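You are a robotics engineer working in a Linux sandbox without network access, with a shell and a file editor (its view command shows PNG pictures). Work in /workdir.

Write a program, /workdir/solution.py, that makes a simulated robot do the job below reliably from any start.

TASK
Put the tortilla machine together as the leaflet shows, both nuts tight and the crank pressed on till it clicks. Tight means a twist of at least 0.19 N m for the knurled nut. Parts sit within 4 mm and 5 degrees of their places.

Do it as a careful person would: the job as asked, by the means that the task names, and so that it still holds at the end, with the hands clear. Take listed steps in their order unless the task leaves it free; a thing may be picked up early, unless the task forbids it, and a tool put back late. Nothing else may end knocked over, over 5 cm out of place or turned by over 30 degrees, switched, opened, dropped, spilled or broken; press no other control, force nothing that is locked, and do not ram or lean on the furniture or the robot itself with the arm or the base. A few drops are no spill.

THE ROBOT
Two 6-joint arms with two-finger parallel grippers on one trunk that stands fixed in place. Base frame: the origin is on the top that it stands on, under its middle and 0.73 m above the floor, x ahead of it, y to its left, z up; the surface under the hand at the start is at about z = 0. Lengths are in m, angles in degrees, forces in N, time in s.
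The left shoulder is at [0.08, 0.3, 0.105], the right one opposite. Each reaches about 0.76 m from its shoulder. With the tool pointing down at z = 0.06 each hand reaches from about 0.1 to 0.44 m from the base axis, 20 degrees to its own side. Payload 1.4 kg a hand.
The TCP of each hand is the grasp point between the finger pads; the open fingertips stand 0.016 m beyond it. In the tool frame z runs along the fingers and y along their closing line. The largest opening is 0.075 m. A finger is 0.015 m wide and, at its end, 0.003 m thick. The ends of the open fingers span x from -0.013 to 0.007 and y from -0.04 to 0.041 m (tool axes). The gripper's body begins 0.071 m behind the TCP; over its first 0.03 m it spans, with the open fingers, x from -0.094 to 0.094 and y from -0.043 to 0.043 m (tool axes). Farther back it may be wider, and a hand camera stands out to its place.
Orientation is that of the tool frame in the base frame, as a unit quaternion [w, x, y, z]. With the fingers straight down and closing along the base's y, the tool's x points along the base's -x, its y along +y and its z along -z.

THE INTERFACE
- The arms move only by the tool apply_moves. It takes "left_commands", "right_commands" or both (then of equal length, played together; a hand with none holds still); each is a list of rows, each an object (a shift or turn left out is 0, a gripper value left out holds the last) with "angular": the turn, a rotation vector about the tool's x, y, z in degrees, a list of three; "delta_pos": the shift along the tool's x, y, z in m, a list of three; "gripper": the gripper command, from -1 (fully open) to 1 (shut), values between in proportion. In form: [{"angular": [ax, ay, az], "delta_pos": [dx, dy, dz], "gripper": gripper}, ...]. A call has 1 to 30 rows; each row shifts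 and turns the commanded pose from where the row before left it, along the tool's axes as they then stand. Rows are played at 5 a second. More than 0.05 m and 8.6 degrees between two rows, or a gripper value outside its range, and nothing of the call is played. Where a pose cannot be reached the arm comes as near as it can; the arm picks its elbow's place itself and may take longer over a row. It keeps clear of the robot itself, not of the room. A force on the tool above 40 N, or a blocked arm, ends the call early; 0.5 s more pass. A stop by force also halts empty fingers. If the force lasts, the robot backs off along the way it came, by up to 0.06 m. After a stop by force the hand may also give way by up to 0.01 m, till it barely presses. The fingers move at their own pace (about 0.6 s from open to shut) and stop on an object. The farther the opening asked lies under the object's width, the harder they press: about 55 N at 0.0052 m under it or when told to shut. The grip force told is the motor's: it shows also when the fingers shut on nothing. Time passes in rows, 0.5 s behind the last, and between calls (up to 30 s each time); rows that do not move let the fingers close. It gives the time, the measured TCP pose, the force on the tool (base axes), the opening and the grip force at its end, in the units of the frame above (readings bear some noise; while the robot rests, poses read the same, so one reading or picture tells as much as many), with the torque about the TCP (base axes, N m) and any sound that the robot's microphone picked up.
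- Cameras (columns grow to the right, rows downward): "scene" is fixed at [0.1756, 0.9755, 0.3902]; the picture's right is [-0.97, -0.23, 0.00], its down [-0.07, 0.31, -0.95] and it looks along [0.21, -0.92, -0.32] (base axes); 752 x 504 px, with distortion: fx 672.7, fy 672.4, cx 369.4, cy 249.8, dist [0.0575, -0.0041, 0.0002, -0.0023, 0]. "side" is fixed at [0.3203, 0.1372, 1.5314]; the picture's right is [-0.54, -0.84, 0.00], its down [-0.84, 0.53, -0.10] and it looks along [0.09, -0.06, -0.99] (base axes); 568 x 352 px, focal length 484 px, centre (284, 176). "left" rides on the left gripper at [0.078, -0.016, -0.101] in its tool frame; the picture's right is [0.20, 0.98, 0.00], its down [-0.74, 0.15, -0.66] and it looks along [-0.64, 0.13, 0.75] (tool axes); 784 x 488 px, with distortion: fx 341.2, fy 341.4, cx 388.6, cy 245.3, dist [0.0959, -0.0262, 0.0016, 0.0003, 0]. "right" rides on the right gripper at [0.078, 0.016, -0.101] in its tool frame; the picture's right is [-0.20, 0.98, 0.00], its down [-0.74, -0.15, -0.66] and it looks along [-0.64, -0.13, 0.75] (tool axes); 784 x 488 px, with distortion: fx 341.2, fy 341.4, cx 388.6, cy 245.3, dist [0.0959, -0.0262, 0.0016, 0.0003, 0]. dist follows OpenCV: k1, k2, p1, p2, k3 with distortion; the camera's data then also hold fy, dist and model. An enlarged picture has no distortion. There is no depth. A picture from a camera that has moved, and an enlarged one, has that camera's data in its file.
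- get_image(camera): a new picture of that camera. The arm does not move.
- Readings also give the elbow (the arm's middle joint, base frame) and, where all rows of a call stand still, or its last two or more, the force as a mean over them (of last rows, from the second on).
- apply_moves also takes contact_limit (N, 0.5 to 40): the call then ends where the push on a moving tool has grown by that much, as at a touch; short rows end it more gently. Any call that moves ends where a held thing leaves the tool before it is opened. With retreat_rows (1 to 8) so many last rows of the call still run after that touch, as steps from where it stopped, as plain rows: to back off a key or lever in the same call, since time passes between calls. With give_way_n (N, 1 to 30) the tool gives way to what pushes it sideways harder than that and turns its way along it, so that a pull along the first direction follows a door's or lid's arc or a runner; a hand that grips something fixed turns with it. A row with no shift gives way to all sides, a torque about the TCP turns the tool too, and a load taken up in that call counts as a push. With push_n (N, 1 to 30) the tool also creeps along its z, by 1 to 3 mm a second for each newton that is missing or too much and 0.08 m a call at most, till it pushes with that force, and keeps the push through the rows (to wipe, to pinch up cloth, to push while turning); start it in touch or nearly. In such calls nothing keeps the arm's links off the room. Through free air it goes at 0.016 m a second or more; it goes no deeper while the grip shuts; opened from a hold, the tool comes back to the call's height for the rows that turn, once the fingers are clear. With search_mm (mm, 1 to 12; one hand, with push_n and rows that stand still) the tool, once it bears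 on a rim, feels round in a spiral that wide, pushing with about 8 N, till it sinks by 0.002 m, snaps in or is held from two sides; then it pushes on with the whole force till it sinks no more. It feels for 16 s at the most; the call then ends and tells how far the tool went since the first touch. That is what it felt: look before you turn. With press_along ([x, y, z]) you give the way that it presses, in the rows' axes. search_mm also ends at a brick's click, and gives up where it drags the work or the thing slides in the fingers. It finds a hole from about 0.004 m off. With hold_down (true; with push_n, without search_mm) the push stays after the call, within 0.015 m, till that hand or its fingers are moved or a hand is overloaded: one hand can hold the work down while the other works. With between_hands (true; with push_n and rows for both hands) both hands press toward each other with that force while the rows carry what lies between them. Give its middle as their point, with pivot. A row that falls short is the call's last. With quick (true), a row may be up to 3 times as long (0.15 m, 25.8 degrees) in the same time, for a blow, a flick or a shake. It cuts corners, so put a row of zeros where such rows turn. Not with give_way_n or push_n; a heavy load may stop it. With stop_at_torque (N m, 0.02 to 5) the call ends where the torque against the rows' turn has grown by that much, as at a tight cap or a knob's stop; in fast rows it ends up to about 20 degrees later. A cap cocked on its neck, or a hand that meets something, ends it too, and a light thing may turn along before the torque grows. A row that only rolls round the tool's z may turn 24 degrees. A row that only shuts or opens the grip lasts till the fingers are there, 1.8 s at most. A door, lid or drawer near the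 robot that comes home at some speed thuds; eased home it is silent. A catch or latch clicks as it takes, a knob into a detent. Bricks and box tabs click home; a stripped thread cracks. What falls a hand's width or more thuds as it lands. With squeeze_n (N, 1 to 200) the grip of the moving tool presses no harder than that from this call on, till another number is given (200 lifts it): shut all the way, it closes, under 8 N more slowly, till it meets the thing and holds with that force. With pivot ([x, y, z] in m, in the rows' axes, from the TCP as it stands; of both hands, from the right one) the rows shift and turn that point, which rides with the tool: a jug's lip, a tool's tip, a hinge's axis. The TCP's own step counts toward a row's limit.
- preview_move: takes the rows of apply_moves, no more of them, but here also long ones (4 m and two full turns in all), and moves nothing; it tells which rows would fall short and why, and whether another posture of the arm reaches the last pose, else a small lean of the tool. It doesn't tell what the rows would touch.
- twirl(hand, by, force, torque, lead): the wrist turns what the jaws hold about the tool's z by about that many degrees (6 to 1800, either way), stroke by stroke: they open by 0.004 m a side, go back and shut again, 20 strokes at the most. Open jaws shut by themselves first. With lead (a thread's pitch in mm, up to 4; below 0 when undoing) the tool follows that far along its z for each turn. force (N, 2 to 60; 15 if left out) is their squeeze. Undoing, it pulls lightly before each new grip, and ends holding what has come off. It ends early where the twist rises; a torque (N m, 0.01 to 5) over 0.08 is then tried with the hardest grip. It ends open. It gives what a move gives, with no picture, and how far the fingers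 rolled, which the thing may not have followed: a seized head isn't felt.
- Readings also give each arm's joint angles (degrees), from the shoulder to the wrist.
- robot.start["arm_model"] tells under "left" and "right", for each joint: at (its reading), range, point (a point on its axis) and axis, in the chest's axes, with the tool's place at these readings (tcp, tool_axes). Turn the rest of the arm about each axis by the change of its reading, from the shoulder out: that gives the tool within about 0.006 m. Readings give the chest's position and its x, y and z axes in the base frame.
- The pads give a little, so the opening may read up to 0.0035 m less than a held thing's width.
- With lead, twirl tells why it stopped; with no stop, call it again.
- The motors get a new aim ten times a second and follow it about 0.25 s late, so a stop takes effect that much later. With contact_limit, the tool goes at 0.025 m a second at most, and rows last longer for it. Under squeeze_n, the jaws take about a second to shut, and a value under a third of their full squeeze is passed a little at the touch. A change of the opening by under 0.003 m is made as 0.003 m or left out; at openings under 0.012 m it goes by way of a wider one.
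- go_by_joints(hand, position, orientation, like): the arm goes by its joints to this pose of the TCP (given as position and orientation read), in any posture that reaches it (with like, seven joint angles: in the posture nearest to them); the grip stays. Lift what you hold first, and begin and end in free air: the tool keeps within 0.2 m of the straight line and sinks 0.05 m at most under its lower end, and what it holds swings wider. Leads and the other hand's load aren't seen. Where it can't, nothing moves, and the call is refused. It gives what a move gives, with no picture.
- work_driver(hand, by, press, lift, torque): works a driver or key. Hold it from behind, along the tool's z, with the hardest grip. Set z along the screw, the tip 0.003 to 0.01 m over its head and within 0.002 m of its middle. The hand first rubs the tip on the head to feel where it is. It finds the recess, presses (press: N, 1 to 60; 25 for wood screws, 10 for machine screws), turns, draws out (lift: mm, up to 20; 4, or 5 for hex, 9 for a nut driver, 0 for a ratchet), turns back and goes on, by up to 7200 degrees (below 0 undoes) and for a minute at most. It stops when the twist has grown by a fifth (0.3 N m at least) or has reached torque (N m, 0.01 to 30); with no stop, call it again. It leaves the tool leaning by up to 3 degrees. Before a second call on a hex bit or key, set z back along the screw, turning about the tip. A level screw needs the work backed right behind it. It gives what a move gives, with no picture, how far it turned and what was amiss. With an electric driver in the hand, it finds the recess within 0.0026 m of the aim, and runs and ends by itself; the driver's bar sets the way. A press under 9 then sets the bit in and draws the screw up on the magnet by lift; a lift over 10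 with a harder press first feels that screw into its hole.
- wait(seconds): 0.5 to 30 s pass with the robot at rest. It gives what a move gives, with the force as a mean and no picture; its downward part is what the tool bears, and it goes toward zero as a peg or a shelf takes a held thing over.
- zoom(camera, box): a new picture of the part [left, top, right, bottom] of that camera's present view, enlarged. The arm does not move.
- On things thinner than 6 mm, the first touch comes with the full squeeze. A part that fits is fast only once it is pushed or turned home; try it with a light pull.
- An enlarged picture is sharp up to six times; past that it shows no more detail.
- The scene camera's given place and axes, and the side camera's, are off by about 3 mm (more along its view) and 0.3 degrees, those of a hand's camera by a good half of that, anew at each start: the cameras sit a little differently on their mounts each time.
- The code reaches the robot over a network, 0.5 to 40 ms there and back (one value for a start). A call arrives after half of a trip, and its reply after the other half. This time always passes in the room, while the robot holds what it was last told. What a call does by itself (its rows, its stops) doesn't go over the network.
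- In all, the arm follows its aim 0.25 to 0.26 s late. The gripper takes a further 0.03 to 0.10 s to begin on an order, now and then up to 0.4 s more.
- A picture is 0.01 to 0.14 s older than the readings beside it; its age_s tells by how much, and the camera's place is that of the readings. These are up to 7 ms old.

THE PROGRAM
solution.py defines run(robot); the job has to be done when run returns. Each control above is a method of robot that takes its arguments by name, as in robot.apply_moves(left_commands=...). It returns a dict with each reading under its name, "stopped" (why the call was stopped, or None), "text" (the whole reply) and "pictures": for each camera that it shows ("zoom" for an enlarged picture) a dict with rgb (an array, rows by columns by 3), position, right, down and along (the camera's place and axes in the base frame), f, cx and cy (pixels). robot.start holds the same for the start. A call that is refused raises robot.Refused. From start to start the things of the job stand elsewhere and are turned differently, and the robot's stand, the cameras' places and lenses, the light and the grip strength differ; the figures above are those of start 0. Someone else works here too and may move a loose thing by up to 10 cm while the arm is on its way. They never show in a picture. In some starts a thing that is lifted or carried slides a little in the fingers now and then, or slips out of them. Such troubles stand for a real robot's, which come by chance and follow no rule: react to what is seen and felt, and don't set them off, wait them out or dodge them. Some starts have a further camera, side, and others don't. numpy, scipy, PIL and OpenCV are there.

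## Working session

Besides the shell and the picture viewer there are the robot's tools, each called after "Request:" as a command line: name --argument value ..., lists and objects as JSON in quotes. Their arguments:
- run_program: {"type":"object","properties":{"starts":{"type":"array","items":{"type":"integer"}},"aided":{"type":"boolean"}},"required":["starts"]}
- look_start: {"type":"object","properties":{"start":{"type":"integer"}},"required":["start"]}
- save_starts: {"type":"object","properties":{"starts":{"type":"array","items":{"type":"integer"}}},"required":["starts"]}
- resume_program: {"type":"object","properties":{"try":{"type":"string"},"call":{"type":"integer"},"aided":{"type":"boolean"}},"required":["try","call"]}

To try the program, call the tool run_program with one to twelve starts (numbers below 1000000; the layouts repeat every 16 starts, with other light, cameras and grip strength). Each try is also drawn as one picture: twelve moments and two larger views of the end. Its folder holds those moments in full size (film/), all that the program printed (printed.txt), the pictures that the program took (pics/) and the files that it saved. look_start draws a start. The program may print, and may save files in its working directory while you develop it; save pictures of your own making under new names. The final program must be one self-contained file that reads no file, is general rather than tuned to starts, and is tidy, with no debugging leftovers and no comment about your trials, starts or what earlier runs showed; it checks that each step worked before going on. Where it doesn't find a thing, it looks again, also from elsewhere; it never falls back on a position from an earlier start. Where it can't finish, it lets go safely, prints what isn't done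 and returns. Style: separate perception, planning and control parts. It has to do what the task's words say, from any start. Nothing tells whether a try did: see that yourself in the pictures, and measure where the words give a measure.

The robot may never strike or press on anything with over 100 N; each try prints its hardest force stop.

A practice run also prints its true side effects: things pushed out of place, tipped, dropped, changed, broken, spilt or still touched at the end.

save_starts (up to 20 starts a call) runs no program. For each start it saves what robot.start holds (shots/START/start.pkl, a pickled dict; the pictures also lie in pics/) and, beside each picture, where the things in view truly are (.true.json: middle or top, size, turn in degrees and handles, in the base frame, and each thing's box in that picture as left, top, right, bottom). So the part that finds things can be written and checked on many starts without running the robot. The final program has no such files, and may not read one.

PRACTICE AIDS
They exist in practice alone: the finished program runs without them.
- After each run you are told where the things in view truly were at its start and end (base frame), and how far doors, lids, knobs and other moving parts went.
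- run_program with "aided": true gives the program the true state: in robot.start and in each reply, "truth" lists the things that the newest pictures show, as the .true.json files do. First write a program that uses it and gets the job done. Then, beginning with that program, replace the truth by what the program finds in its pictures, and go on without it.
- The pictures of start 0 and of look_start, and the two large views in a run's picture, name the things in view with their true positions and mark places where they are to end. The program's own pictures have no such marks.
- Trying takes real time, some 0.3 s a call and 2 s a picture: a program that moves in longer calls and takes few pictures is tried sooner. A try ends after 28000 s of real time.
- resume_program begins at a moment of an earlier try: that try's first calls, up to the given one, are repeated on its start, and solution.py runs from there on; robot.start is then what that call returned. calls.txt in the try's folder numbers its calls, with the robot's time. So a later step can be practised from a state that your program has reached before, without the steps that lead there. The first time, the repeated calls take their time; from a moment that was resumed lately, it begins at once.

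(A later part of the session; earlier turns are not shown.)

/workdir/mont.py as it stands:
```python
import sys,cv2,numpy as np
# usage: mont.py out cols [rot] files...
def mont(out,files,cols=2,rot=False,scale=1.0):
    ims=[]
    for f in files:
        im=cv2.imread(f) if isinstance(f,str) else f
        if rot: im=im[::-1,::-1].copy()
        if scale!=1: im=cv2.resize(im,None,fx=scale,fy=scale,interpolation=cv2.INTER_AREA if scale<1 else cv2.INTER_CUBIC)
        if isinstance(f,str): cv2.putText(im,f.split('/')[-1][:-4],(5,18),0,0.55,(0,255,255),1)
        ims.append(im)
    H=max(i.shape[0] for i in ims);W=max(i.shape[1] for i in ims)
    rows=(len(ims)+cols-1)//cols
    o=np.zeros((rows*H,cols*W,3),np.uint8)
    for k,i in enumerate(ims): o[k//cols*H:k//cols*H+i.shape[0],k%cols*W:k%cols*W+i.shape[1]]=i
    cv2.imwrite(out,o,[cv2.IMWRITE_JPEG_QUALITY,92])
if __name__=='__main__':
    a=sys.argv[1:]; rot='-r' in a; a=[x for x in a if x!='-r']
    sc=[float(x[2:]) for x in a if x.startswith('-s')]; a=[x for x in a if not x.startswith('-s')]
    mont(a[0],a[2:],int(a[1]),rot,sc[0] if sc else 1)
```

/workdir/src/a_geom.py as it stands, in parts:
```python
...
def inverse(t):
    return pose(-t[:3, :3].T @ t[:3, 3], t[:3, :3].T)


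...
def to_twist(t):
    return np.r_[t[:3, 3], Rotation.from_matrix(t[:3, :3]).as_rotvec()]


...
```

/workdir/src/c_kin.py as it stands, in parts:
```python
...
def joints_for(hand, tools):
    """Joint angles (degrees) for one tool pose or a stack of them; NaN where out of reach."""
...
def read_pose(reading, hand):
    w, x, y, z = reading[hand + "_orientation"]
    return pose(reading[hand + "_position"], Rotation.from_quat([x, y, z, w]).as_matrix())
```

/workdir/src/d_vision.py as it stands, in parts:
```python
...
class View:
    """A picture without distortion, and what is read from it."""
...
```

```bash
cd /workdir && cat src/a_geom.py src/b_models.py
```

```text
"""Assembles the tortilla machine.

The arms' readings are some millimetres and degrees off, so every grasp and every
fit is steered by the hand cameras: solid models of the parts and of the frame are
matched to the edges in the pictures, and the hand is moved by what is left over.
"""
import functools
import itertools

import cv2
import numpy as np
from scipy.spatial import ConvexHull
from scipy.spatial.transform import Rotation

MM = 0.001
HANDS = ("left", "right")
EX, EY, EZ = np.eye(3)


# =============================================================================
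# Geometry: poses and solids
# =============================================================================

def unit(v):
    v = np.asarray(v, float)
    return v / (np.linalg.norm(v, axis=-1, keepdims=True) + 1e-12)


def pose(position=(0, 0, 0), rotation=None):
    out = np.eye(4)
    out[:3, 3] = position
    if rotation is not None:
        out[:3, :3] = rotation
    return out


def shift(x=0.0, y=0.0, z=0.0):
    return pose((x, y, z))


def turn(x=0.0, y=0.0, z=0.0):
    """The pose that turns by a rotation vector given in degrees."""
    return pose(rotation=cv2.Rodrigues(np.radians([x, y, z]))[0])


def inverse(t):
    return pose(-t[:3, :3].T @ t[:3, 3], t[:3, :3].T)


def carry(t, points):
    return np.asarray(points) @ t[:3, :3].T + t[:3, 3]


def from_twist(twist):
    """Pose from three shifts (m) and a rotation vector (rad)."""
    return pose(twist[:3], cv2.Rodrigues(np.array(twist[3:], float))[0])


def to_twist(t):
    return np.r_[t[:3, 3], Rotation.from_matrix(t[:3, :3]).as_rotvec()]


def gap(a, b):
    """Distance (m) and angle (degrees) between two poses."""
    twist = to_twist(inverse(a) @ b)
    return np.linalg.norm(twist[:3]), np.degrees(np.linalg.norm(twist[3:]))


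def blend(a, b, share):
    out = a @ from_twist(np.r_[0, 0, 0, to_twist(inverse(a) @ b)[3:] * share])
    out[:3, 3] = a[:3, 3] + share * (b[:3, 3] - a[:3, 3])
    return out


def heading(t):
    return np.degrees(np.arctan2(t[1, 0], t[0, 0]))


def spread(*sigmas):
    """Covariance of a twist from three lengths (mm) and three angles (degrees)."""
    return np.diag(np.r_[np.array(sigmas[:3]) * MM, np.radians(sigmas[3:])] ** 2)


def adjoint(t):
    """Maps a twist in the axes of t to the same motion in the outer axes."""
    rot, (x, y, z) = t[:3, :3], t[:3, 3]
    out = np.zeros((6, 6))
    out[:3, :3] = out[3:, 3:] = rot
    out[:3, 3:] = np.array([[0, -z, y], [z, 0, -x], [-y, x, 0]]) @ rot
    return out


class Solid:
    """A convex solid, given by its corners in millimetres."""

    def __init__(self, corners, tone=None, outline=True):
        self.corners = np.asarray(corners, float) * MM
        self.tone = tone
        self.outline = outline
        hull = ConvexHull(self.corners)
        _, first, face = np.unique(np.round(hull.equations * [1, 1, 1, 10], 4) + 0.0, axis=0,
                                   return_index=True, return_inverse=True)
        self.planes = hull.equations[first]
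        self.triangles, self.normals = self.corners[hull.simplices], hull.equations[:, :3]
        self.volume = hull.volume
        self.edges = [(*np.delete(hull.simplices[i], k), face[i], face[j])
                      for i, near in enumerate(hull.neighbors) for k, j in enumerate(near)
                      if i < j and hull.equations[i, :3] @ hull.equations[j, :3] < 0.9999]


def box(xs, ys, zs, *tone, **options):
    return Solid(list(itertools.product(xs, ys, zs)), *tone, **options)


def tapered(layers, *tone, **options):
    """The hull of level rectangles, each given as (xs, ys, z)."""
    return Solid([(x, y, z) for xs, ys, z in layers for x in xs for y in ys], *tone, **options)


def circle(axis, centre, radius, level, sides):
    angles = np.arange(sides) * 2 * np.pi / sides
    flat = np.c_[np.cos(angles), np.sin(angles)] * radius + centre
    return np.insert(flat, axis, level, axis=1)


def turned(axis, profile, *tone, centre=(0, 0), sides=24, **options):
    """A solid of revolution; its profile lists (level along the axis, radius)."""
    return Solid(np.vstack([circle(axis, centre, r, level, sides) for level, r in profile]), *tone, **options)


class Shape:
    """Solids and the rims of their holes, with points sampled on edges and faces."""

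    CREASE = np.cos(np.radians(28))

    def __init__(self, solids, holes=(), spacing=2.5 * MM):
        self.solids = solids
        self.planes = np.vstack([s.planes for s in solids])
        self.starts = np.cumsum([0] + [len(s.planes) for s in solids[:-1]])
        self.corners = np.vstack([s.corners for s in solids])
        self.centre = (self.corners.min(0) + self.corners.max(0)) / 2
        self.radius = np.linalg.norm(self.corners - self.centre, axis=1).max()
        ends, normals, owner, nodes = [], [], [], []
        for k, solid in enumerate(solids):
            base = sum(map(len, nodes))
            nodes.append(solid.corners)
            for i, j, f, g in solid.edges if solid.outline else ():
                ends.append((base + i, base + j))
                normals.append(solid.planes[[f, g], :3])
                owner.append(k)
        for axis, centre, radius, level, facing in holes:
            base = sum(map(len, nodes))
            nodes.append(circle(axis, centre, radius, level, 24) * MM)
            for i in range(24):
                ends.append((base + i, base + (i + 1) % 24))
                normals.append(np.eye(3)[[axis, axis]] * facing)
                owner.append(-1)
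        self.nodes = np.vstack(nodes)
        self._sample(np.array(ends, int).reshape(-1, 2), np.array(normals).reshape(-1, 2, 3),
                     np.array(owner, int), spacing)
        self._sprinkle()

    def _sprinkle(self, count=500):
        triangles = np.vstack([s.triangles for s in self.solids])
        normals = np.vstack([s.normals for s in self.solids])
        tones = np.concatenate([[s.tone or ""] * len(s.triangles) for s in self.solids])
        areas = np.linalg.norm(np.cross(*(triangles[:, 1:] - triangles[:, :1]).swapaxes(0, 1)), axis=1)
        chance = np.random.default_rng(0)
        picks = chance.choice(len(areas), count, p=areas / areas.sum())
        spots = np.einsum("ij,ijk->ik", chance.dirichlet((1, 1, 1), count), triangles[picks])
        keep = self.depth(spots + 0.3 * MM * normals[picks]) < 0
        self.spots, self.spot_normals, self.spot_tones = spots[keep], normals[picks][keep], tones[picks][keep]

    def _sample(self, ends, normals, owner, spacing):
        length = np.linalg.norm(self.nodes[ends[:, 1]] - self.nodes[ends[:, 0]], axis=1)
        count = np.maximum(np.round(length / spacing), 1).astype(int)
        edge = np.repeat(np.arange(len(ends)), count)
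        share = (np.arange(len(edge)) - np.repeat(np.cumsum(count) - count, count) + 0.5) / count[edge]
        a, b = self.nodes[ends[edge, 0]], self.nodes[ends[edge, 1]]
        points = a + share[:, None] * (b - a)
        n1, n2 = normals[edge, 0], normals[edge, 1]
        cosine = np.sum(n1 * n2, axis=1, keepdims=True)
        past1, past2 = unit(n2 - cosine * n1), unit(n1 - cosine * n2)
        probe = 0.15 * MM
        beside1 = self.depth(points + probe * (past1 - 0.3 * n1)) > 0
        beside2 = self.depth(points + probe * (past2 - 0.3 * n2)) > 0
        outside = self.depth(points + probe * unit(n1 + n2)) > 0
        hole = owner[edge] < 0
        crease = cosine[:, 0] < self.CREASE
        free = ~outside & ~(crease & (beside1 | beside2))
        nook = crease & outside & (beside1 ^ beside2)
        keep = hole | free | nook
        self.points, self.along = points[keep], unit(b - a)[keep]
        self.normal1, self.normal2 = n1[keep], n2[keep]
        self.sharp, self.nook = (crease | hole)[keep], (nook & ~hole)[keep]
        self.owner, self.edge = owner[edge][keep], edge[keep]
        self.ends, self.share = ends[edge][keep], share[keep]
        self.length = (length / count)[edge][keep]

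    def depth(self, points):
        """How deep points lie inside the shape; outside, about minus their distance."""
        heights = points @ self.planes[:, :3].T + self.planes[:, 3]
        return -np.maximum.reduceat(heights, self.starts, axis=1).min(axis=1)

    def hides(self, eye, points, grow=-0.12 * MM):
        """Which points the shape hides from the eye, all in its own axes."""
        rays = points - eye
        reach = np.clip(rays @ (self.centre - eye) / np.sum(rays * rays, axis=1), 0, 1)
        near = np.linalg.norm(eye + reach[:, None] * rays - self.centre, axis=1) < self.radius + abs(grow)
        hidden = np.zeros(len(points), bool)
        if near.any():
            rate = rays[near] @ self.planes[:, :3].T
            rate[np.abs(rate) < 1e-12] = 1e-12
            meet = (grow - self.planes[:, 3] - self.planes[:, :3] @ eye) / rate
            enter = np.maximum.reduceat(np.where(rate < 0, meet, 0.0), self.starts, axis=1)
            leave = np.minimum.reduceat(np.where(rate > 0, meet, 1.0), self.starts, axis=1)
            hidden[near] = (np.maximum(enter, 0.0) < np.minimum(leave, 1.0)).any(axis=1)
        return hidden


# =============================================================================
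# Models: the parts (in millimetres) and how the leaflet puts them together
# =============================================================================
# The machine's axes: origin on the table midway between the side walls, x from the
# open front to the back stop, y along the rollers toward the gears, z up.

SIDES = (-1, 1)
WALL_Y, WALL_TOP, SLOT_X, AXLE_Z = 68.4, 105.0, 23.55, 79.8
BAR_TOP, STUD_TOP = 112.8, 123.0


def span(side, a, b):
    return sorted((side * a, side * b))


def chamfered(xs, ys, z0, z1, cut, length, *tone):
    """A block whose end at z1 is cut back by cut over the given length."""
    inner = [(low + cut, high - cut) for low, high in (xs, ys)]
    return tapered([(xs, ys, z0), (xs, ys, z1 - np.sign(z1 - z0) * length), (*inner, z1)], *tone)


def frame_shape():
    solids = [box((-74.8, 74.8), (-79.2, 104.4), (0, 11.8), "red"), box((58.7, 66.5), (-62.1, 62.1), (11.8, 25.2), "red")]
    for side in SIDES:
        wall = span(side, 62.4, 74.4)
        solids.append(box((-50, 50), wall, (11.8, 74.8), "red"))
        solids += [chamfered(xs, wall, 74.8, WALL_TOP, 0.85, 3.2, "red")
                   for xs in ((-50, -29.35), (-17.8, 17.8), (29.35, 50))]
        solids.append(turned(2, [(WALL_TOP, 2.9), (STUD_TOP - 1, 2.9), (STUD_TOP, 2.1)],
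                             centre=(0, side * WALL_Y), sides=16))
        solids.append(box(span(side, 53.9, 60.1), (86.6, 103.5), (11.8, 49.7), "red"))
        solids += [box(span(side, 46.1, 53.9), ys, (11.8, 49.7), "red") for ys in ((86.6, 92.5), (97.7, 103.5))]
    return Shape(solids)


def roller_shape(tone, shaft_end):
    return Shape([turned(1, [(-60, 21.5), (-58.5, 23), (58.5, 23), (60, 21.5)], tone, sides=32),
                  turned(1, [(shaft_end, 4.2), (shaft_end + 1, 4.95), (78, 4.95)], sides=16),
                  turned(1, [(78, 23.2), (85.5, 23.2)], "brass", sides=20)], spacing=2 * MM)


def cradle_shape():
    ends = [span(side, 63, 72.8) for side in SIDES]
    return Shape([box((-11.9, 11.9), ys, (-27, -5)) for ys in ends]
                 + [box(span(side, 5.7, 11.9), ys, (-5, 3.6)) for ys in ends for side in SIDES])


def bar_shape():
    feet = [chamfered(span(side, 18.55, 28.45), (-5.65, 5.65), 18.9, 0, 0.7, 1.7, "brass") for side in SIDES]
    return Shape([box((-50, 50), (-9, 9), (18.9, 26.7), "steel")] + feet,
                 [(2, (x, 0), 4.0, z, facing) for x in (-40, 0, 40) for z, facing in ((26.7, 1), (18.9, -1))],
                 spacing=1.5 * MM)


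def nut_shape():
    return Shape([turned(2, [(4.9, 12.4), (15, 12.4)], "brass", sides=32), turned(2, [(0, 7.05), (4.9, 7.05)], "brass")],
                 [(2, (0, 0), 3.3, 15, 1), (2, (0, 0), 3.3, 0, -1)], spacing=1.2 * MM)


def guard_shape():
    return Shape([box((-53, 53), (-2, 2), (0, 98.6), "yellow"), box((-44.1, 44.1), (-10, -2), (95.1, 98.6), "yellow")],
                 spacing=2 * MM)


def holder_shape():
    return Shape([box((-34.8, 34.8), span(side, 2.5, 10.6), (0, 24)) for side in SIDES])


def hopper_shape():
    solids = []
    for side in SIDES:
        end, length = span(side, 48.05, 51.05), (-48.05, 48.05)
        solids += [box(span(side, 33.9, 36.9), length, (28, 52), "steel"), box((-36.9, 36.9), end, (28, 52), "steel"),
                   box((-39.8, 39.8), end, (11.1, 28), "steel"),
                   tapered([((-26, 26), end, 11.1), ((-20, 20), end, 2.1)], "steel"),
                   tapered([(span(side, 33.9, 36.9), length, 28), (span(side, 17, 20), length, 2.1)], "steel"),
                   box(span(side, 35, 45), (-74, 74), (8, 11.1), "steel")]
        solids += [turned(2, [(0, 1.8), (1.5, 3), (8, 3)], centre=(side * 40, y), sides=16) for y in (-68.2, 68.2)]
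    return Shape(solids, spacing=2 * MM)


def lid_shape():
    return Shape([box((-38, 38), (-52, 52), (7.8, 12), "brown"),
                  chamfered((-33, 33), (-47.3, 47.3), 7.8, 0, 1.5, 1.5, "brown"),
                  turned(2, [(12, 9.85), (24, 9.85)], "brown"),
                  turned(2, [(24, 9.85), (28.3, 12.7), (33.2, 12.3), (34, 11)], "brown")], spacing=2 * MM)


def slide_shape():
    return Shape([box((-62, 62), (-60.5, 60.5), (0, 4), "white"), box((59, 62), (-57.5, 57.5), (4, 10.4), "white"),
                  chamfered((-61.8, -56), (-19.2, 19.2), 4, 29.5, 1, 1, "black")]
                 + [box((-62, 62), span(side, 57.5, 60.5), (4, 10.4), "white") for side in SIDES], spacing=2 * MM)


def crank_shape():
    """Origin in the mouth of the bore, the arm along x."""
    return Shape([turned(1, [(-26, 10.05), (0, 10.05)], "steel"), box((0, 54), (-25.2, -20.4), (-5.7, 5.7), "steel"),
                  turned(1, [(-26.4, 7), (-20.4, 7)], "brown", centre=(52.2, 0)),
                  turned(1, [(-66, 9), (-65, 10), (-29.4, 10), (-26.4, 7)], "brown", centre=(52.2, 0))],
                 [(1, (0, 0), 5.45, 0, 1)], spacing=1.5 * MM)


def gripper_shape(opening):
    """The fingers and the slide behind them, in the tool's axes."""
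    layers = (((-6, 5.8), (0, 2.95), 15.5), ((-27, 7.3), (0, 6.55), -12.1),
              ((-44.3, 7.2), (1.6, 14.6), -31.6), ((-62, 7.5), (2.3, 21.4), -48.5))
    solids = [box((-90, 10), (-60, 60), (-78, -52), outline=False)]
    for side in SIDES:
        half = opening / MM / 2
        placed = [(xs, span(side, half + a, half + b), z) for xs, (a, b), z in layers]
        solids += [tapered(placed[k:k + 2], "black") for k in range(3)]
        solids.append(box((-90, 9.5), span(side, half + 1.3, half + 22.4), (-60, -48.5), outline=False))
    return Shape(solids, spacing=1.5 * MM)


def at(x=0.0, y=0.0, z=0.0):
    return shift(x * MM, y * MM, z * MM)


class Kind:
    """A kind of part: its shape, the turns that leave it the same, and the ways it can lie."""

    def __init__(self, name, shape, same=(), lies=(), axis=None):
        self.name, self.shape, self.axis = name, shape, axis
        self.same = [np.eye(4), *same]
        self.rests = [self.resting(way) for way in (np.eye(4), *lies)]

    def resting(self, way):
        """The pose of the part turned that way, its middle over the origin, on the plane z = 0."""
        middle = carry(way, self.shape.centre)
        return shift(-middle[0], -middle[1], -carry(way, self.shape.corners)[:, 2].min()) @ way


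HALF_TURN = [turn(z=180)]
FRAME = Kind("frame", frame_shape())
BOARD = Kind("board", Shape([box((-125, 125), (-150, 150), (0, 8), "wood")], spacing=5 * MM), HALF_TURN)
CRADLE = Kind("cradle", cradle_shape())
HOLDER = Kind("holder", holder_shape())
WHITE = Kind("white roller", roller_shape("white", -99.5), axis=1)
BLUE = Kind("blue roller", roller_shape("blue", -77.5), axis=1)
BAR = Kind("bearing bar", bar_shape(), HALF_TURN, [turn(x=80), turn(x=180)])
NUT = Kind("nut", nut_shape(), lies=[turn(x=45), turn(x=90), turn(x=180)], axis=2)
GUARD = Kind("gear guard", guard_shape(), lies=[turn(x=-90), turn(x=85)])
HOPPER = Kind("hopper", hopper_shape(), HALF_TURN, [turn(y=79), turn(x=180)])
LID = Kind("lid", lid_shape(), HALF_TURN, [turn(y=139)])
SLIDE = Kind("slide", slide_shape(), lies=[turn(y=171)])
CRANK = Kind("crank", crank_shape(), lies=[turn(x=180)])
```

```bash
cd /workdir && cat src/c_kin.py src/d_vision.py dl.py truth.py
```

```text
# =============================================================================
# Models: the arms
# =============================================================================

LIMITS = np.array([[-148, 148], [-88, 118], [2, 175], [-88, 88], [2, 178], [-118, 118]], float)
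UPPER_ARM, FOREARM, WRIST, TOOL = 0.264, (0.245, 0.06), 0.074, (0.044, 0.0, 0.1663)


def side_of(hand):
    return 1 if hand == "left" else -1


def arm_base(hand):
    return np.array([0.06, 0.3 * side_of(hand), 0.105])


def arm_frames(hand, q):
    """Poses of shoulder, elbow, the two wrist joints and the tool at joint angles q (degrees)."""
    side = side_of(hand)
    shoulder = pose(arm_base(hand)) @ turn(z=-side * q[0]) @ shift(0.02) @ turn(y=q[1])
    elbow = shoulder @ shift(z=UPPER_ARM) @ turn(y=q[2] - 90)
    bend = elbow @ shift(FOREARM[0], 0, FOREARM[1]) @ turn(y=q[3])
    swivel = bend @ shift(WRIST) @ turn(z=side * (q[4] - 90)) @ turn(y=90)
    return shoulder, elbow, bend, swivel, swivel @ turn(z=-side * q[5]) @ shift(*TOOL)


def forward(hand, q):
    return arm_frames(hand, q)[-1]


def joints_for(hand, tools):
    """Joint angles (degrees) for one tool pose or a stack of them; NaN where out of reach."""
    side, axes = side_of(hand), tools[..., :3, :3]
    wrist = tools[..., :3, 3] - axes @ TOOL - arm_base(hand)
    yaw = np.arctan2(wrist[..., 1], wrist[..., 0])
    cos, sin = np.cos(yaw)[..., None], np.sin(yaw)[..., None]
    ahead = cos * axes[..., 0, :] + sin * axes[..., 1, :]
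    across, up = cos * axes[..., 1, :] - sin * axes[..., 0, :], axes[..., 2, :]
    dip = np.arctan2(-up[..., 2], ahead[..., 2])
    reach = np.hypot(wrist[..., 0], wrist[..., 1]) - 0.02 - WRIST * np.cos(dip)
    height = wrist[..., 2] + WRIST * np.sin(dip)
    far = np.hypot(reach, height)
    corner = (UPPER_ARM ** 2 + far ** 2 - np.hypot(*FOREARM) ** 2) / (2 * UPPER_ARM * far)
    lean = np.arctan2(reach, height) - np.arccos(np.where(np.abs(corner) < 0.995, corner, np.nan))
    slope = (np.arctan2(UPPER_ARM * np.cos(lean) - height, reach - UPPER_ARM * np.sin(lean))
             + np.arctan2(FOREARM[1], FOREARM[0]))
    normal = np.sin(dip)[..., None] * ahead + np.cos(dip)[..., None] * up
    roll = np.arctan2(normal[..., 1], -normal[..., 0])
    swing = np.arcsin(np.clip(across[..., 2], -1, 1))
    return np.degrees(np.stack([-side * yaw, lean, slope - lean + np.pi / 2, dip - slope,
                                np.pi / 2 + side * swing, -side * roll], axis=-1))


def slack(q):
    """Degrees left to the nearest joint limit."""
    return np.nan_to_num(np.minimum(q - LIMITS[:, 0], LIMITS[:, 1] - q).min(axis=-1), nan=-99.0)


def joint_twists(hand, q):
    """The tool's twist, in its own axes, for one degree of each joint."""
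    back = inverse(forward(hand, q))
    return np.array([to_twist(back @ forward(hand, q + 0.01 * step)) * 100 for step in np.eye(6)]).T


def bending(q):
    """How the joints' offsets and their sag under the links' weight add to the angles read."""
    lean, slope, dip = np.radians([q[1], q[1] + q[2] - 104, q[1] + q[2] + q[3] - 90])
    sag = np.zeros((6, 5))
    sag[1, :2] = np.sin(lean), np.cos(slope)
    sag[2, 2:4] = np.cos(slope), np.cos(dip)
    sag[3, 4] = np.cos(dip)
    return np.hstack([np.eye(6), sag])


def read_pose(reading, hand):
    w, x, y, z = reading[hand + "_orientation"]
    return pose(reading[hand + "_position"], Rotation.from_quat([x, y, z, w]).as_matrix())


# =============================================================================
# Perception: matching a model to one picture
# =============================================================================

DICE = np.random.default_rng(0)

# Hue (degrees in Lab), its spread, and the range of saturation of each coloured tone.
TONES = {"red": (38, 9, 0.75, 2.0), "brown": (42, 14, 0.28, 0.8), "blue": (278, 20, 0.3, 2.0),
         "yellow": (88, 9, 0.7, 2.0), "brass": (78, 16, 0.58, 2.0), "wood": (70, 10, 0.3, 0.62)}


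def ramp(values, start, end):
    return np.clip((values - start) / (end - start), 0, 1)


class View:
    """A picture without distortion, and what is read from it."""

    WAYS = 8

    def __init__(self, picture):
        rgb = picture["rgb"]
        self.height, self.width = rgb.shape[:2]
        self.focus = np.array([picture["f"], picture.get("fy", picture["f"])])
        self.middle = np.array([picture["cx"], picture["cy"]]) - 0.5
        lens = np.array([[self.focus[0], 0, self.middle[0]], [0, self.focus[1], self.middle[1]], [0, 0, 1]])
        us, vs = cv2.initUndistortRectifyMap(lens, np.array(picture.get("dist", np.zeros(5)), float), None, lens,
                                             (self.width, self.height), cv2.CV_32FC1)
        self.valid = (us > 3) & (us < self.width - 4) & (vs > 3) & (vs < self.height - 4)
        self.valid[:3] = self.valid[-3:] = self.valid[:, :3] = self.valid[:, -3:] = False
        self.rgb = cv2.remap(rgb, us, vs, cv2.INTER_CUBIC, borderMode=cv2.BORDER_REPLICATE)
        self.lab = cv2.GaussianBlur(cv2.cvtColor(self.rgb.astype(np.float32) / 255, cv2.COLOR_RGB2Lab), (0, 0), 0.7)
        left, _, right = np.linalg.svd(np.c_[picture["right"], picture["down"], picture["along"]])
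        self.told = pose(picture["position"], left @ right)
        self.maps = {}

    def pixels(self, points):
        return points[..., :2] / np.maximum(points[..., 2:], 1e-3) * self.focus + self.middle

    def cells(self, points):
        """Row and column of points in the camera's axes; points outside fall on the border."""
        uv = self.pixels(points) + 0.5
        return (np.clip(uv[..., 1], 0, self.height - 1).astype(np.intp),
                np.clip(uv[..., 0], 0, self.width - 1).astype(np.intp))

    def tone(self, name):
        """How well each pixel fits a tone, from 0 to 1."""
        if name not in self.maps:
            light, a, b = cv2.split(cv2.GaussianBlur(self.lab, (0, 0), 0.8))
            saturation = np.hypot(a, b) / (light + 16)
            hue = np.degrees(np.arctan2(b, a))
            if name in TONES:
                middle, width, low, high = TONES[name]
                off = np.abs((hue - middle + 180) % 360 - 180)
                fits = (ramp(off, 2 * width, width) * ramp(saturation, low - 0.1, low)
                        * ramp(saturation, high + 0.1, high))
            else:
                green = ramp(-a / (light + 16), 0.05, 0.1)
                grey = ramp(saturation, 0.33, 0.22) * (1 - green)
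                fits = {"white": grey * ramp(light, 25, 40), "steel": grey * ramp(light, 12, 22),
                        "black": ramp(light, 40, 28)}[name]
            self.maps[name] = fits.astype(np.float32)
        return self.maps[name]

    def edge_map(self, reach):
        """For each way an edge can run, whether one runs that way within reach pixels."""
        if reach not in self.maps:
            dx, dy = (cv2.Sobel(self.lab, cv2.CV_32F, *order, scale=1 / 8) for order in ((1, 0), (0, 1)))
            xx, yy, xy = (cv2.GaussianBlur(np.sum(m, axis=2), (0, 0), 1.2) for m in (dx * dx, dy * dy, dx * dy))
            power = np.hypot(xx - yy, 2 * xy)
            way = np.arctan2(2 * xy, xx - yy) + np.pi
            layers = []
            for k in range(self.WAYS):
                layer = power / (power + 3) * ramp(np.cos(way - 2 * np.pi * k / self.WAYS), 0.55, 0.9)
                layer = cv2.dilate(layer.astype(np.float32), np.ones((reach | 1, reach | 1), np.uint8))
                layers.append(cv2.GaussianBlur(layer, (0, 0), reach / 3))
            layers = np.array(layers)
            self.maps[reach] = layers - 0.7 * layers.mean(axis=0)
        return self.maps[reach]

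    def free_of(self, covers):
        """The pixels that none of the shapes, given with their poses before the camera, covers."""
        mask = np.zeros((self.height, self.width), np.uint8)
        for shape, place in covers:
            for solid in shape.solids:
                corners = carry(place, solid.corners)
                if corners[:, 2].max() > 0.01:
                    corners[:, 2] = np.maximum(corners[:, 2], 0.005)
                    cv2.fillConvexPoly(mask, cv2.convexHull(np.round(self.pixels(corners)).astype(np.int32)), 1)
        return self.valid & (cv2.dilate(mask, np.ones((5, 5), np.uint8)) == 0)


def facing_edges(shape, eye):
    rays = eye - shape.points
    first, second = np.sum(rays * shape.normal1, axis=1) > 0, np.sum(rays * shape.normal2, axis=1) > 0
    return np.flatnonzero(np.where(shape.sharp, first | second, first ^ second))


def facing_spots(shape, eye):
    """Spots of a known tone that face the eye; polished steel shows its tone on top alone."""
    facing = np.sum(unit(eye - shape.spots) * shape.spot_normals, axis=1) > 0.2
    mirror = (shape.spot_tones == "steel") & (shape.spot_normals[:, 2] < 0.5)
    return np.flatnonzero(facing & ~mirror & (shape.spot_tones != ""))


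def in_sight(view, shape, place, points, covers):
    """Which of the shape's points the picture shows."""
    seen = carry(place, points)
    shown = (seen[:, 2] > 0.02) & view.valid[view.cells(seen)]
    shown[shown] = ~shape.hides(inverse(place)[:3, 3], points[shown])
    for other, where, grow in covers:
        back = inverse(where)
        shown[shown] = ~other.hides(back[:3, 3], carry(back, seen[shown]), grow)
    return shown


class Edges:
    """The model's visible edges at one pose, and the picture's contrast across each."""

    def __init__(self, view, shape, place, covers, reach):
        chosen = facing_edges(shape, inverse(place)[:3, 3])
        seen = carry(place, shape.points[chosen])
        step = view.pixels(seen + shape.length[chosen, None] * shape.along[chosen] @ place[:3, :3].T) - view.pixels(seen)
        size = np.minimum(np.linalg.norm(step, axis=1), 12)
        keep = np.diff(np.floor(np.r_[0, np.cumsum(size)] / 3)) > 0
        keep[keep] = in_sight(view, shape, place, shape.points[chosen[keep]], covers)
        chosen, seen, along = chosen[keep], seen[keep], unit(step[keep])
        self.reach, self.size = reach, np.maximum(size[keep], 3)
        across = np.c_[-along[:, 1], along[:, 0]]
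        rate = np.c_[across, -np.sum(across * seen[:, :2], axis=1) / seen[:, 2]] * view.focus[0] / seen[:, 2:]
        rate = rate @ place[:3, :3]
        self.rates = np.c_[rate, np.cross(shape.points[chosen], rate)]
        if len(chosen):
            line = view.pixels(seen)[:, None] + np.arange(-reach - 1, reach + 2)[None, :, None] * across[:, None]
            strips = [(line + aside * along[:, None]).astype(np.float32) for aside in (-1.5, 0, 1.5)]
            profile = sum(cv2.remap(view.lab, s[..., 0], s[..., 1], cv2.INTER_LINEAR,
                                    borderMode=cv2.BORDER_REPLICATE) for s in strips) / 3
            self.contrast = np.linalg.norm(profile[:, 2:] - profile[:, :-2], axis=2) / 2
            before, here, after = self.contrast[:, :-2], self.contrast[:, 1:-1], self.contrast[:, 2:]
            peak = (here > before) & (here >= after) & (here > 0.8)
            self.offsets = (np.arange(1 - reach, reach)
                            + peak * 0.5 * (before - after) / np.minimum(before - 2 * here + after, -1e-6))
            self.strength = peak * np.minimum(here / 3, 1.5) ** 1.5

    def best_twist(self, start, cov):
        """Tries twists at random, ever nearer to the best, for the one that lies on most contrast."""
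        some = np.arange(0, len(self.rates), max(1, len(self.rates) // 250))
        merit = np.minimum(self.contrast[some] / 3, 1)
        merit -= merit.mean(axis=1, keepdims=True)
        best = start
        for k in range(6):
            soft = cv2.GaussianBlur(merit, (0, 1), max(0.7, self.reach / 10 * 0.7 ** k), sigmaY=0.01)
            soft[:, [0, -1]] = 0
            twists = best + DICE.normal(size=(1200, 6)) @ np.linalg.cholesky(cov + 1e-14 * np.eye(6)).T
            twists[0] = best
            cells = np.clip(twists @ self.rates[some].T + self.reach + 0.5, 0, 2 * self.reach).astype(np.intp)
            order = np.argsort(-soft[np.arange(len(some)), cells].mean(axis=1))[:40]
            best, cov = twists[order[0]], 0.8 * np.cov(twists[order].T) + 0.05 * cov
        return best

    def pair(self, twist, blur, aside=0.0):
        """The offset of the picture's edge that goes with each sample, and the trust in it."""
        pull = self.strength * np.exp(-0.5 * ((self.offsets - (self.rates @ twist + aside)[:, None]) / blur) ** 2)
        total = pull.sum(axis=1)
        nearest = self.offsets[np.arange(len(pull)), pull.argmax(axis=1)]
        offsets = nearest if blur < 1.6 else (pull * self.offsets).sum(axis=1) / (total + 1e-9)
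        return offsets, total / (total + 0.15)


class Match:
    """A fitted pose before the camera, what the edges tell about it, and how well they fit."""

    def __init__(self, place):
        self.place, self.knowledge, self.pull = place, np.zeros((6, 6)), np.zeros(6)
        self.support = self.tint = self.length = 0.0

    @property
    def merit(self):
        return self.support * ramp(self.tint, 0.15, 0.6) * ramp(self.length, 20, 70)


def match(view, shape, guess, cov, covers=()):
    """Fits the shape's edges to the picture, from a guess with the given covariance."""
    prior, place, reach = np.linalg.inv(cov), guess, None
    edges = Edges(view, shape, place, covers, 2)
    if len(edges.size) < 8:
        return Match(guess)
    widest = int(np.clip(2.8 * np.sqrt(np.mean(np.sum(edges.rates @ cov * edges.rates, axis=1))), 6, 56))
    for reach in sorted({widest, max(widest // 2, 5), max(widest // 4, 5), 4}, reverse=True) + [4]:
        edges = Edges(view, shape, place, covers, reach)
        if len(edges.size) < 8:
            return Match(guess)
        rates, moved, twist = edges.rates, to_twist(inverse(guess) @ place), np.zeros(6)
        if reach > 7:
            twist = edges.best_twist(twist, np.linalg.inv(prior + rates.T @ rates / len(rates) / (reach / 3.5) ** 2))
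        for blur in np.geomspace(max(reach / 7, 1.3), max(reach / 12, 0.8), 5):
            offsets, trust = edges.pair(twist, blur)
            weights = trust * edges.size / 8 / blur ** 2
            knowledge = rates.T @ (rates * weights[:, None])
            twist = np.linalg.solve(knowledge + prior, rates.T @ (weights * offsets) - prior @ moved)
        place = place @ from_twist(twist)
    found = Match(place)
    found.knowledge, found.pull = knowledge, rates.T @ (weights * (offsets - rates @ twist))
    found.support = np.average(edges.pair(twist, 0.7)[1], weights=edges.size)
    found.length = edges.size.sum()
    spots = facing_spots(shape, inverse(place)[:3, 3])
    spots = spots[in_sight(view, shape, place, shape.spots[spots], covers)]
    rows, columns = view.cells(carry(place, shape.spots[spots]))
    fits = [view.tone(name)[row, column] for name, row, column in zip(shape.spot_tones[spots], rows, columns)]
    found.tint = np.mean(fits) if len(fits) > 3 else 0.6
    return found


@functools.lru_cache(maxsize=None)
def sketch(shape, bearing, rise, edge_count=56, spot_count=16):
    """A few edge samples and spots that show when the shape is seen from that direction."""
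    bearing, rise = np.radians([bearing, rise])
    eye = shape.centre + 0.3 * np.array([np.cos(bearing) * np.cos(rise), np.sin(bearing) * np.cos(rise), np.sin(rise)])
    edges, spots = facing_edges(shape, eye), facing_spots(shape, eye)
    edges, spots = edges[~shape.hides(eye, shape.points[edges])], spots[~shape.hides(eye, shape.spots[spots])]
    if not len(spots):
        spots = np.flatnonzero(shape.spot_tones != "")
    lengths = np.cumsum(shape.length[edges])
    return (edges[np.searchsorted(lengths, (np.arange(edge_count) + 0.5) / edge_count * lengths[-1])],
            spots[np.arange(spot_count) * len(spots) // spot_count])


def scan(view, camera, kind, rest, area, free, count=3):
    """The likeliest places on the table for a part lying that way, by its tones and edges."""
    shape, back = kind.shape, inverse(camera)
    step = float(np.clip(shape.radius / 13, 2.5 * MM, 10 * MM))
    grid = np.stack(np.meshgrid(*(np.arange(*ends, step) for ends in area), [4 * MM]), axis=-1).reshape(-1, 3)
    names, counts = np.unique(shape.spot_tones[shape.spot_tones != ""], return_counts=True)
    tones = np.array([np.where(free, view.tone(name), np.nan) for name in names])
    tone_of = np.searchsorted(names, shape.spot_tones).clip(0, len(names) - 1)
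    middles = carry(back, grid + carry(rest, shape.centre))
    near = max(3, int(0.8 * shape.radius * view.focus[0] / 0.3)) | 1
    hint = cv2.blur(np.nan_to_num(tones[counts.argmax()]), (near, near))[view.cells(middles)]
    inside = np.all(np.abs(view.pixels(middles) - view.middle) < view.middle + near / 2, axis=1)
    grid = grid[inside & (hint > 0.04) & (middles[:, 2] > 0.04) & (np.linalg.norm(middles, axis=1) < 0.52)]
    edges = np.where(free, view.edge_map(max(3, int(1.3 * step * view.focus[0] / 0.3))), np.nan)
    round_one = kind.axis is not None and abs(rest[2, kind.axis]) > 0.99
    sweep = 360 / len(kind.same) if abs(rest[2, 2]) > 0.99 else 360
    found = []
    for yaw in [0] if round_one else np.linspace(0, sweep, int(np.radians(sweep) * shape.radius / step / 1.7), False):
        way = turn(z=yaw) @ rest
        rays = unit((camera[:3, 3] - grid - carry(way, shape.centre)) @ way[:3, :3])
        codes = (np.round(np.degrees(np.arctan2(rays[:, 1], rays[:, 0])) / 15) * 100
                 + np.round(np.degrees(np.arcsin(rays[:, 2])) / 15) + 50).astype(int)
        codes, which = np.unique(codes, return_inverse=True)
        if not len(codes):
            continue
        sketches = [sketch(shape, code // 100 * 15, (code % 100 - 50) * 15) for code in codes]
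        origins, before = (grid @ back[:3, :3].T).astype(np.float32), back @ way
        spots = np.array([s[1] for s in sketches])[which]
        tint = seen_mean(tones[(tone_of[spots], *view.cells(carry(before, shape.spots)[spots] + origins[:, None]))])
        good = np.flatnonzero(tint > 0.4)
        samples = np.array([s[0] for s in sketches])[which[good]]
        seen = carry(before, shape.points)[samples] + origins[good, None]
        along = (shape.along @ before[:3, :3].T)[samples]
        run = along[..., :2] - seen[..., :2] * along[..., 2:] / seen[..., 2:]
        ways = np.round(np.arctan2(run[..., 1], run[..., 0]) / np.pi * View.WAYS).astype(np.intp) % View.WAYS
        scores = seen_mean(edges[(ways, *view.cells(seen))]) * ramp(tint[good], 0.1, 0.8)
        found += [(scores[k], pose(grid[good[k]]) @ way) for k in np.argsort(-scores)[:60]]
    best = []
    for score, place in sorted(found, key=lambda entry: -entry[0]):
        if score > 0.12 and len(best) < count and not any(alike(kind, place, other) for _, other in best):
            best.append((score, place))
    return best


def seen_mean(values):
    """The mean of each row over the samples in sight; rows that are largely hidden count less."""
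    shown = np.isfinite(values).sum(axis=1)
    return np.nansum(values, axis=1) / np.maximum(shown, 0.6 * values.shape[1])


def alike(kind, a, b):
    apart = np.linalg.norm(carry(a, kind.shape.centre) - carry(b, kind.shape.centre))
    return apart < 0.3 * kind.shape.radius and min(gap(a @ same, b)[1] for same in kind.same) < 20
"""dev loader: executes the src pieces"""
import glob,pickle,json,time,sys
for f in sorted(glob.glob('/workdir/src/*.py')): exec(compile(open(f).read(),f,'exec'))
from mont import mont
np.set_printoptions(precision=2,suppress=True,linewidth=190)
from dl import *
def truth_pose(t):
    """pose of my model from a truth entry (tilt ignored)"""
    n=t['name']; c=np.array(t['centre']); y=t.get('yaw',0)
    tab={'tortilla machine frame':(FRAME,90),'white roller':(WHITE,180),'blue roller':(BLUE,180),'bearing bar':(BAR,90),'gear guard':(GUARD,90),
         'dough hopper':(HOPPER,90),'hopper lid':(LID,90),'tortilla slide':(SLIDE,90),'knurled nut':(NUT,0),'machine crank':(CRANK,0),'parts board':(BOARD,90)}
    if n not in tab: return None,None
    k,d=tab[n]
    if k is BOARD: c[2]=0.004
    return k,pose(c)@turn(z=y+d)@pose(-k.shape.centre)
```

View /workdir/start0/pics/000_scene.png

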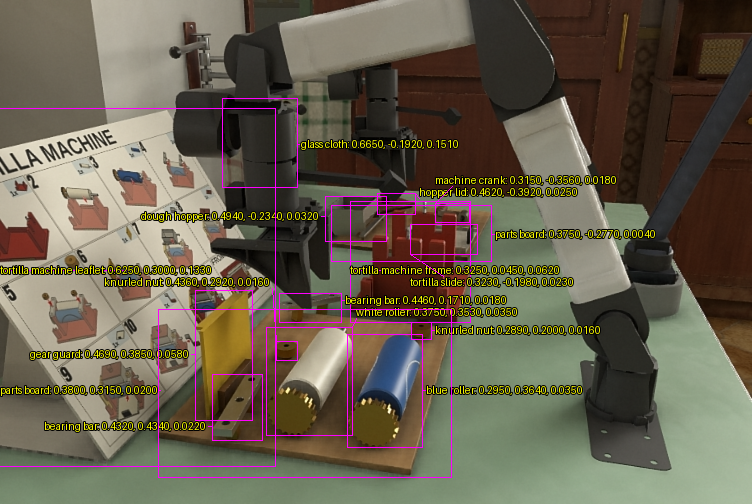

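```bash
cd /workdir && cat t5.py solution.py && ls runs runs/012_start0 && cat mont.py
```

```text
from truth import *
import collections
P=pickle.load(open('runs/008_start8/pics.pkl','rb')); print('zoom rot',gap(View(P[0][2]).told,View(P[0][3]).told)); del P
S=collections.defaultdict(list); G=gripper_shape(0.075)
for s in (0,2,14,15):
    L=pickle.load(open(f'runs/012_start{s}/log.pkl','rb'))
    for i,(h,r,p,tr) in enumerate(L):
        v=View(p); back=inverse(v.told); cov=[(G,back@read_pose(r,h),0.003)]
        items=[truth_pose(t) for t in tr]; items=[(k,T) for k,T in items if k]
        # camera correction from the biggest things
        best=None
        for k,T in items:
            if k in (FRAME,SLIDE,BLUE,BOARD):
                A=adjoint(inverse(back@T)); m=match(v,k.shape,back@T,A@spread(8,8,8,2.5,2.5,2.5)@A.T+spread(1,1,1,.5,.5,.5),cov)
                if best is None or m.support**3*m.length>best[0]: best=(m.support**3*m.length,m.place@inverse(T))
        back=best[1]
        for k,T in items:
            if np.linalg.norm((back@T)[:3,3])>0.42: continue
            oth=[(k2.shape,back@T2,0.002) for k2,T2 in items if T2 is not T and k2 is not BOARD]
            m=match(v,k.shape,back@T,spread(4,4,4,2,2,2),cov+oth)
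            if m.length<60: continue
            S['m '+k.name].append((m.support,m.tint))
            if m.support<0.6: continue
            sp=facing_spots(k.shape,inverse(m.place)[:3,3]); sp=sp[in_sight(v,k.shape,m.place,k.shape.spots[sp],cov+oth)]
            lab=v.lab[v.cells(carry(m.place,k.shape.spots[sp]))]
            for n in set(k.shape.spot_tones[sp]):
                S[k.name+' '+n]+=list(lab[k.shape.spot_tones[sp]==n])
        S['finger %d %s'%(s,h)].append(np.median(v.lab[~v.free_of([(G,cov[0][1])])&v.valid],axis=0))
for n in sorted(S):
    a=np.array(S[n])
    if n[:2]=='m ': print(n,len(a),np.percentile(a[:,0],[0,10,50,90]),np.percentile(a[:,1],[0,10,50,90]))
    elif n[:6]=='finger': print(n,a.mean(0))
    else:
        pc=lambda x:np.percentile(x,[5,25,50,75,95])
        print('%-22s'%n,'L',pc(a[:,0]).round(),'hue',pc(np.degrees(np.arctan2(a[:,2],a[:,1]))).round(),'sat',pc(np.hypot(a[:,1],a[:,2])/(a[:,0]+16)))
import sys; sys.path.insert(0,'/workdir')
from lib0 import *
import pickle,time
exec(open('/workdir/src/a_geom.py').read())
def fk(h,q):
    sg=1 if h=='left' else -1
    return shift(0.06,0.3*sg,0.105)@turn(z=-sg*q[0])@shift(0.02)@turn(y=q[1])@shift(z=0.264)@turn(y=q[2]-90)@shift(0.245,0,0.06)@turn(y=q[3])@shift(0.074)@turn(z=sg*(q[4]-90))@turn(y=90)@turn(z=-sg*q[5])@shift(0.044,0,0.1663)
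def run(robot):
    t0=time.time(); log=[]
    rd=lambda r,h: pose(r[h+'_position'],qR(r[h+'_orientation']))
    cmd={h:rd(robot.start,h) for h in HANDS}
    def go(h,q):
        q0=ik(h,cmd[h][:3,3],cmd[h][:3,:3]); n=int(np.abs(q-q0).max()/4.5)+2; rows=[]
        for x in np.linspace(q0,q,n+1)[1:]:
            T=fk(h,x); d=to_twist(inverse(cmd[h])@T); cmd[h]=T
            rows.append({'delta_pos':d[:3].tolist(),'angular':np.degrees(d[3:]).tolist()})
        return robot.apply_moves(**{h+'_commands':rows+[{}]})
    for h in HANDS:
        q=ik(h,cmd[h][:3,3],cmd[h][:3,:3]); go(h,np.array([q[0],-2,88,82,90,0.]))
    for h in HANDS:
        for q in ([-35,-8,92,83,90,0],[0,-8,92,83,90,0],[35,-8,92,83,90,0],[60,-8,92,83,90,0],[10,-22,113,83,90,0]):
            r=go(h,np.array(q,float)); p=robot.get_image(camera=h)
            log.append((h,r,p['pictures'][h],p.get('truth')))
    pickle.dump(log,open('log.pkl','wb')); print(time.time()-t0)
runs:
002_start1
003_start0
004_start0
005_start0
006_start0
007_start8
008_start8
009_start8
010_start8
011_start8
012_start0
012_start14
012_start15
012_start2

runs/012_start0:
calls.txt
film
film.png
log.pkl
pics
printed.txt
solution.py
import sys,cv2,numpy as np
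# usage: mont.py out cols [rot] files...
def mont(out,files,cols=2,rot=False,scale=1.0):
    ims=[]
    for f in files:
        im=cv2.imread(f) if isinstance(f,str) else f
        if rot: im=im[::-1,::-1].copy()
        if scale!=1: im=cv2.resize(im,None,fx=scale,fy=scale,interpolation=cv2.INTER_AREA if scale<1 else cv2.INTER_CUBIC)
        if isinstance(f,str): cv2.putText(im,f.split('/')[-1][:-4],(5,18),0,0.55,(0,255,255),1)
        ims.append(im)
    H=max(i.shape[0] for i in ims);W=max(i.shape[1] for i in ims)
    rows=(len(ims)+cols-1)//cols
    o=np.zeros((rows*H,cols*W,3),np.uint8)
    for k,i in enumerate(ims): o[k//cols*H:k//cols*H+i.shape[0],k%cols*W:k%cols*W+i.shape[1]]=i
    cv2.imwrite(out,o,[cv2.IMWRITE_JPEG_QUALITY,92])
if __name__=='__main__':
    a=sys.argv[1:]; rot='-r' in a; a=[x for x in a if x!='-r']
    sc=[float(x[2:]) for x in a if x.startswith('-s')]; a=[x for x in a if not x.startswith('-s')]
    mont(a[0],a[2:],int(a[1]),rot,sc[0] if sc else 1)
```

```bash
cd /workdir && cat > t7.py <<'E'
from truth import *
L=pickle.load(open('runs/012_start0/log.pkl','rb'))
h,r,p,tr=L[1]
print({k:v for k,v in r.items() if k.startswith('left') or k in('t','stopped')})
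print({k:v for k,v in p.items() if k!='rgb'})
for h,r,p,tr in L:
    m=inverse(read_pose(r,h))@View(p).told
    print(h,to_twist(m)*[1e3,1e3,1e3,57.3,57.3,57.3],joints_for(h,read_pose(r,h)),read_pose(r,h)[:3,3]*1e3,View(p).told[:3,3]*1e3)
s=pickle.load(open('shots/0/start.pkl','rb')); print(s.keys(), s['pictures'].keys())
for t in tr: print(t)
E
python t7.py
```

```text
{'stopped': None, 't': 9.8, 'left_position': [0.293, 0.3014, 0.2073], 'left_orientation': [0.113, 0.0, 0.994, 0.0], 'left_contact_force': [2.5, -1.9, 3.9], 'left_wrist_torque': [0.06, 0.0, 0.07], 'left_opening': 0.075, 'left_gripper_force': 0.0, 'left_joint angles': [-0.3, -7.8, 0.0, 92.0, 82.8, 90.0, -0.3], 'left_elbow': [0.0441, 0.3, 0.3671], "left joints allow a turn about the tool's z of": [120.0, -120.0]}
{'position': array([0.19, 0.28, 0.29]), 'right': array([-0.2 ,  0.98, -0.04]), 'down': array([0.57, 0.15, 0.81]), 'along': array([ 0.8 ,  0.13, -0.59]), 'f': 341.2, 'cx': 388.6, 'cy': 245.3, 'fy': 341.4, 'dist': array([ 0.1 , -0.03,  0.  ,  0.  ,  0.  ]), 'model': 'radial', 'age_s': 0.032}
left [ 77.99 -16.29 -99.8  -34.4  -27.91  74.74] [-34.59  -7.58  91.75  82.87  90.34   0.38] [252.1 433.3 207.2] [181.1 363.2 286.9]
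left [ 77.92 -16.6  -99.63 -34.49 -27.97  74.73] [-0.34 -7.76 91.88 82.9  89.92 -0.33] [293.  301.4 207.3] [194.7 284.8 286.9]
left [ 77.94 -16.28 -99.85 -34.38 -27.84  74.8 ] [34.39 -8.12 92.24 82.81 89.66 -0.47] [250.9 168.6 207.1] [161.  211.9 286.8]
left [ 78.04 -16.15 -99.82 -34.35 -27.96  74.71] [59.42 -8.15 92.33 82.8  89.86 -0.29] [177.6 100.6 206.8] [114.1 177.6 286.5]
left [ 77.91 -16.16 -99.99 -34.43 -27.98  74.75] [ 10.06 -21.8  112.92  82.8   90.31   0.17] [207.6 274.6 161.7] [118.  273.3 252.8]
right [  77.2    16.   -101.18  -29.41  -36.21   96.93] [-34.52  -7.85  91.89  83.03  90.22   0.24] [ 251.1 -432.   207.6] [ 180.  -362.8  288.9]
right [  77.4    15.64 -101.39  -29.64  -36.14   96.8 ] [-0.44 -7.72 91.66 83.09 89.71 -0.06] [ 292.9 -301.   208.1] [ 194.8 -285.2  289.6]
right [  77.66   15.63 -101.36  -29.57  -36.2    96.78] [34.46 -8.07 92.01 82.96 89.58 -0.28] [ 250.6 -168.   207.9] [ 161.  -211.9  289.1]
right [  77.8    15.57 -101.2   -29.55  -36.27   96.86] [59.7  -8.13 91.94 83.07 89.96 -0.19] [ 176.8 -100.2  208.4] [ 113.8 -177.8  289.3]
right [  77.75   15.94 -101.53  -29.64  -36.18   96.89] [ 10.07 -21.34 112.46  83.14  90.16  -0.05] [ 208.1 -274.2  162.6] [ 119.1 -273.6  255.8]
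dict_keys(['stopped', 'text', 't', 'left_position', 'left_orientation', 'left_contact_force', 'left_wrist_torque', 'left_opening', 'left_gripper_force', 'left_joint angles', 'left_elbow', 'right_position', 'right_orientation', 'right_contact_force', 'right_wrist_torque', 'right_opening', 'right_gripper_force', 'right_joint angles', 'right_elbow', 'chest position', 'chest axes', 'pictures', 'arm_model']) dict_keys(['scene', 'right', 'left', 'side'])
{'name': 'tortilla machine frame', 'centre': [0.325, 0.045, 0.062], 'size': [0.184, 0.15, 0.123], 'yaw': -90.0, 'tilt': 0, 'foot_top_z': [0.0, 0.123]}
{'name': 'white roller', 'centre': [0.375, 0.353, 0.035], 'size': [0.046, 0.046, 0.186], 'yaw': -180.0, 'tilt': 90, 'foot_top_z': [0.012, 0.058]}
{'name': 'blue roller', 'centre': [0.295, 0.364, 0.035], 'size': [0.046, 0.046, 0.164], 'yaw': -180.0, 'tilt': 90, 'foot_top_z': [0.012, 0.058]}
{'name': 'bearing bar', 'centre': [0.446, 0.171, 0.018], 'size': [0.018, 0.1, 0.027], 'yaw': 153.0, 'tilt': 10, 'foot_top_z': [-0.004, 0.04]}
{'name': 'bearing bar', 'centre': [0.432, 0.434, 0.022], 'size': [0.018, 0.1, 0.027], 'yaw': -174.0, 'tilt': 0, 'foot_top_z': [0.008, 0.035]}
{'name': 'gear guard', 'centre': [0.469, 0.385, 0.058], 'size': [0.012, 0.106, 0.099], 'yaw': 0.0, 'tilt': 0, 'foot_top_z': [0.008, 0.107]}
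{'name': 'dough hopper', 'centre': [0.494, -0.234, 0.032], 'size': [0.148, 0.09, 0.052], 'yaw': -93.0, 'tilt': 2, 'foot_top_z': [0.004, 0.06]}
{'name': 'hopper lid', 'centre': [0.462, -0.392, 0.025], 'size': [0.104, 0.076, 0.034], 'yaw': -128.0, 'tilt': 0, 'foot_top_z': [0.008, 0.042]}
{'name': 'tortilla slide', 'centre': [0.323, -0.198, 0.023], 'size': [0.121, 0.124, 0.03], 'yaw': -94.0, 'tilt': 0, 'foot_top_z': [0.008, 0.038]}
{'name': 'knurled nut', 'centre': [0.436, 0.292, 0.016], 'size': [0.025, 0.025, 0.015], 'yaw': 30.0, 'tilt': 0, 'foot_top_z': [0.008, 0.023]}
{'name': 'knurled nut', 'centre': [0.289, 0.2, 0.016], 'size': [0.025, 0.025, 0.015], 'yaw': -90.0, 'tilt': 0, 'foot_top_z': [0.008, 0.023]}
{'name': 'machine crank', 'centre': [0.315, -0.356, 0.018], 'size': [0.072, 0.02, 0.066], 'yaw': -4.0, 'tilt': 90, 'foot_top_z': [0.008, 0.028]}
{'name': 'parts board', 'centre': [0.375, -0.277, 0.004], 'size': [0.3, 0.25, 0.008], 'yaw': -94.0, 'tilt': 0, 'foot_top_z': [0.0, 0.008]}
{'name': 'parts board', 'centre': [0.38, 0.315, 0.02], 'size': [0.3, 0.25, 0.039], 'yaw': -90.0, 'tilt': 0, 'foot_top_z': [0.0, 0.039]}
{'name': 'tortilla machine leaflet', 'centre': [0.625, 0.3, 0.133], 'size': [0.42, 0.193, 0.265], 'yaw': -90.0, 'tilt': 0, 'foot_top_z': [0.0, 0.265]}
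```

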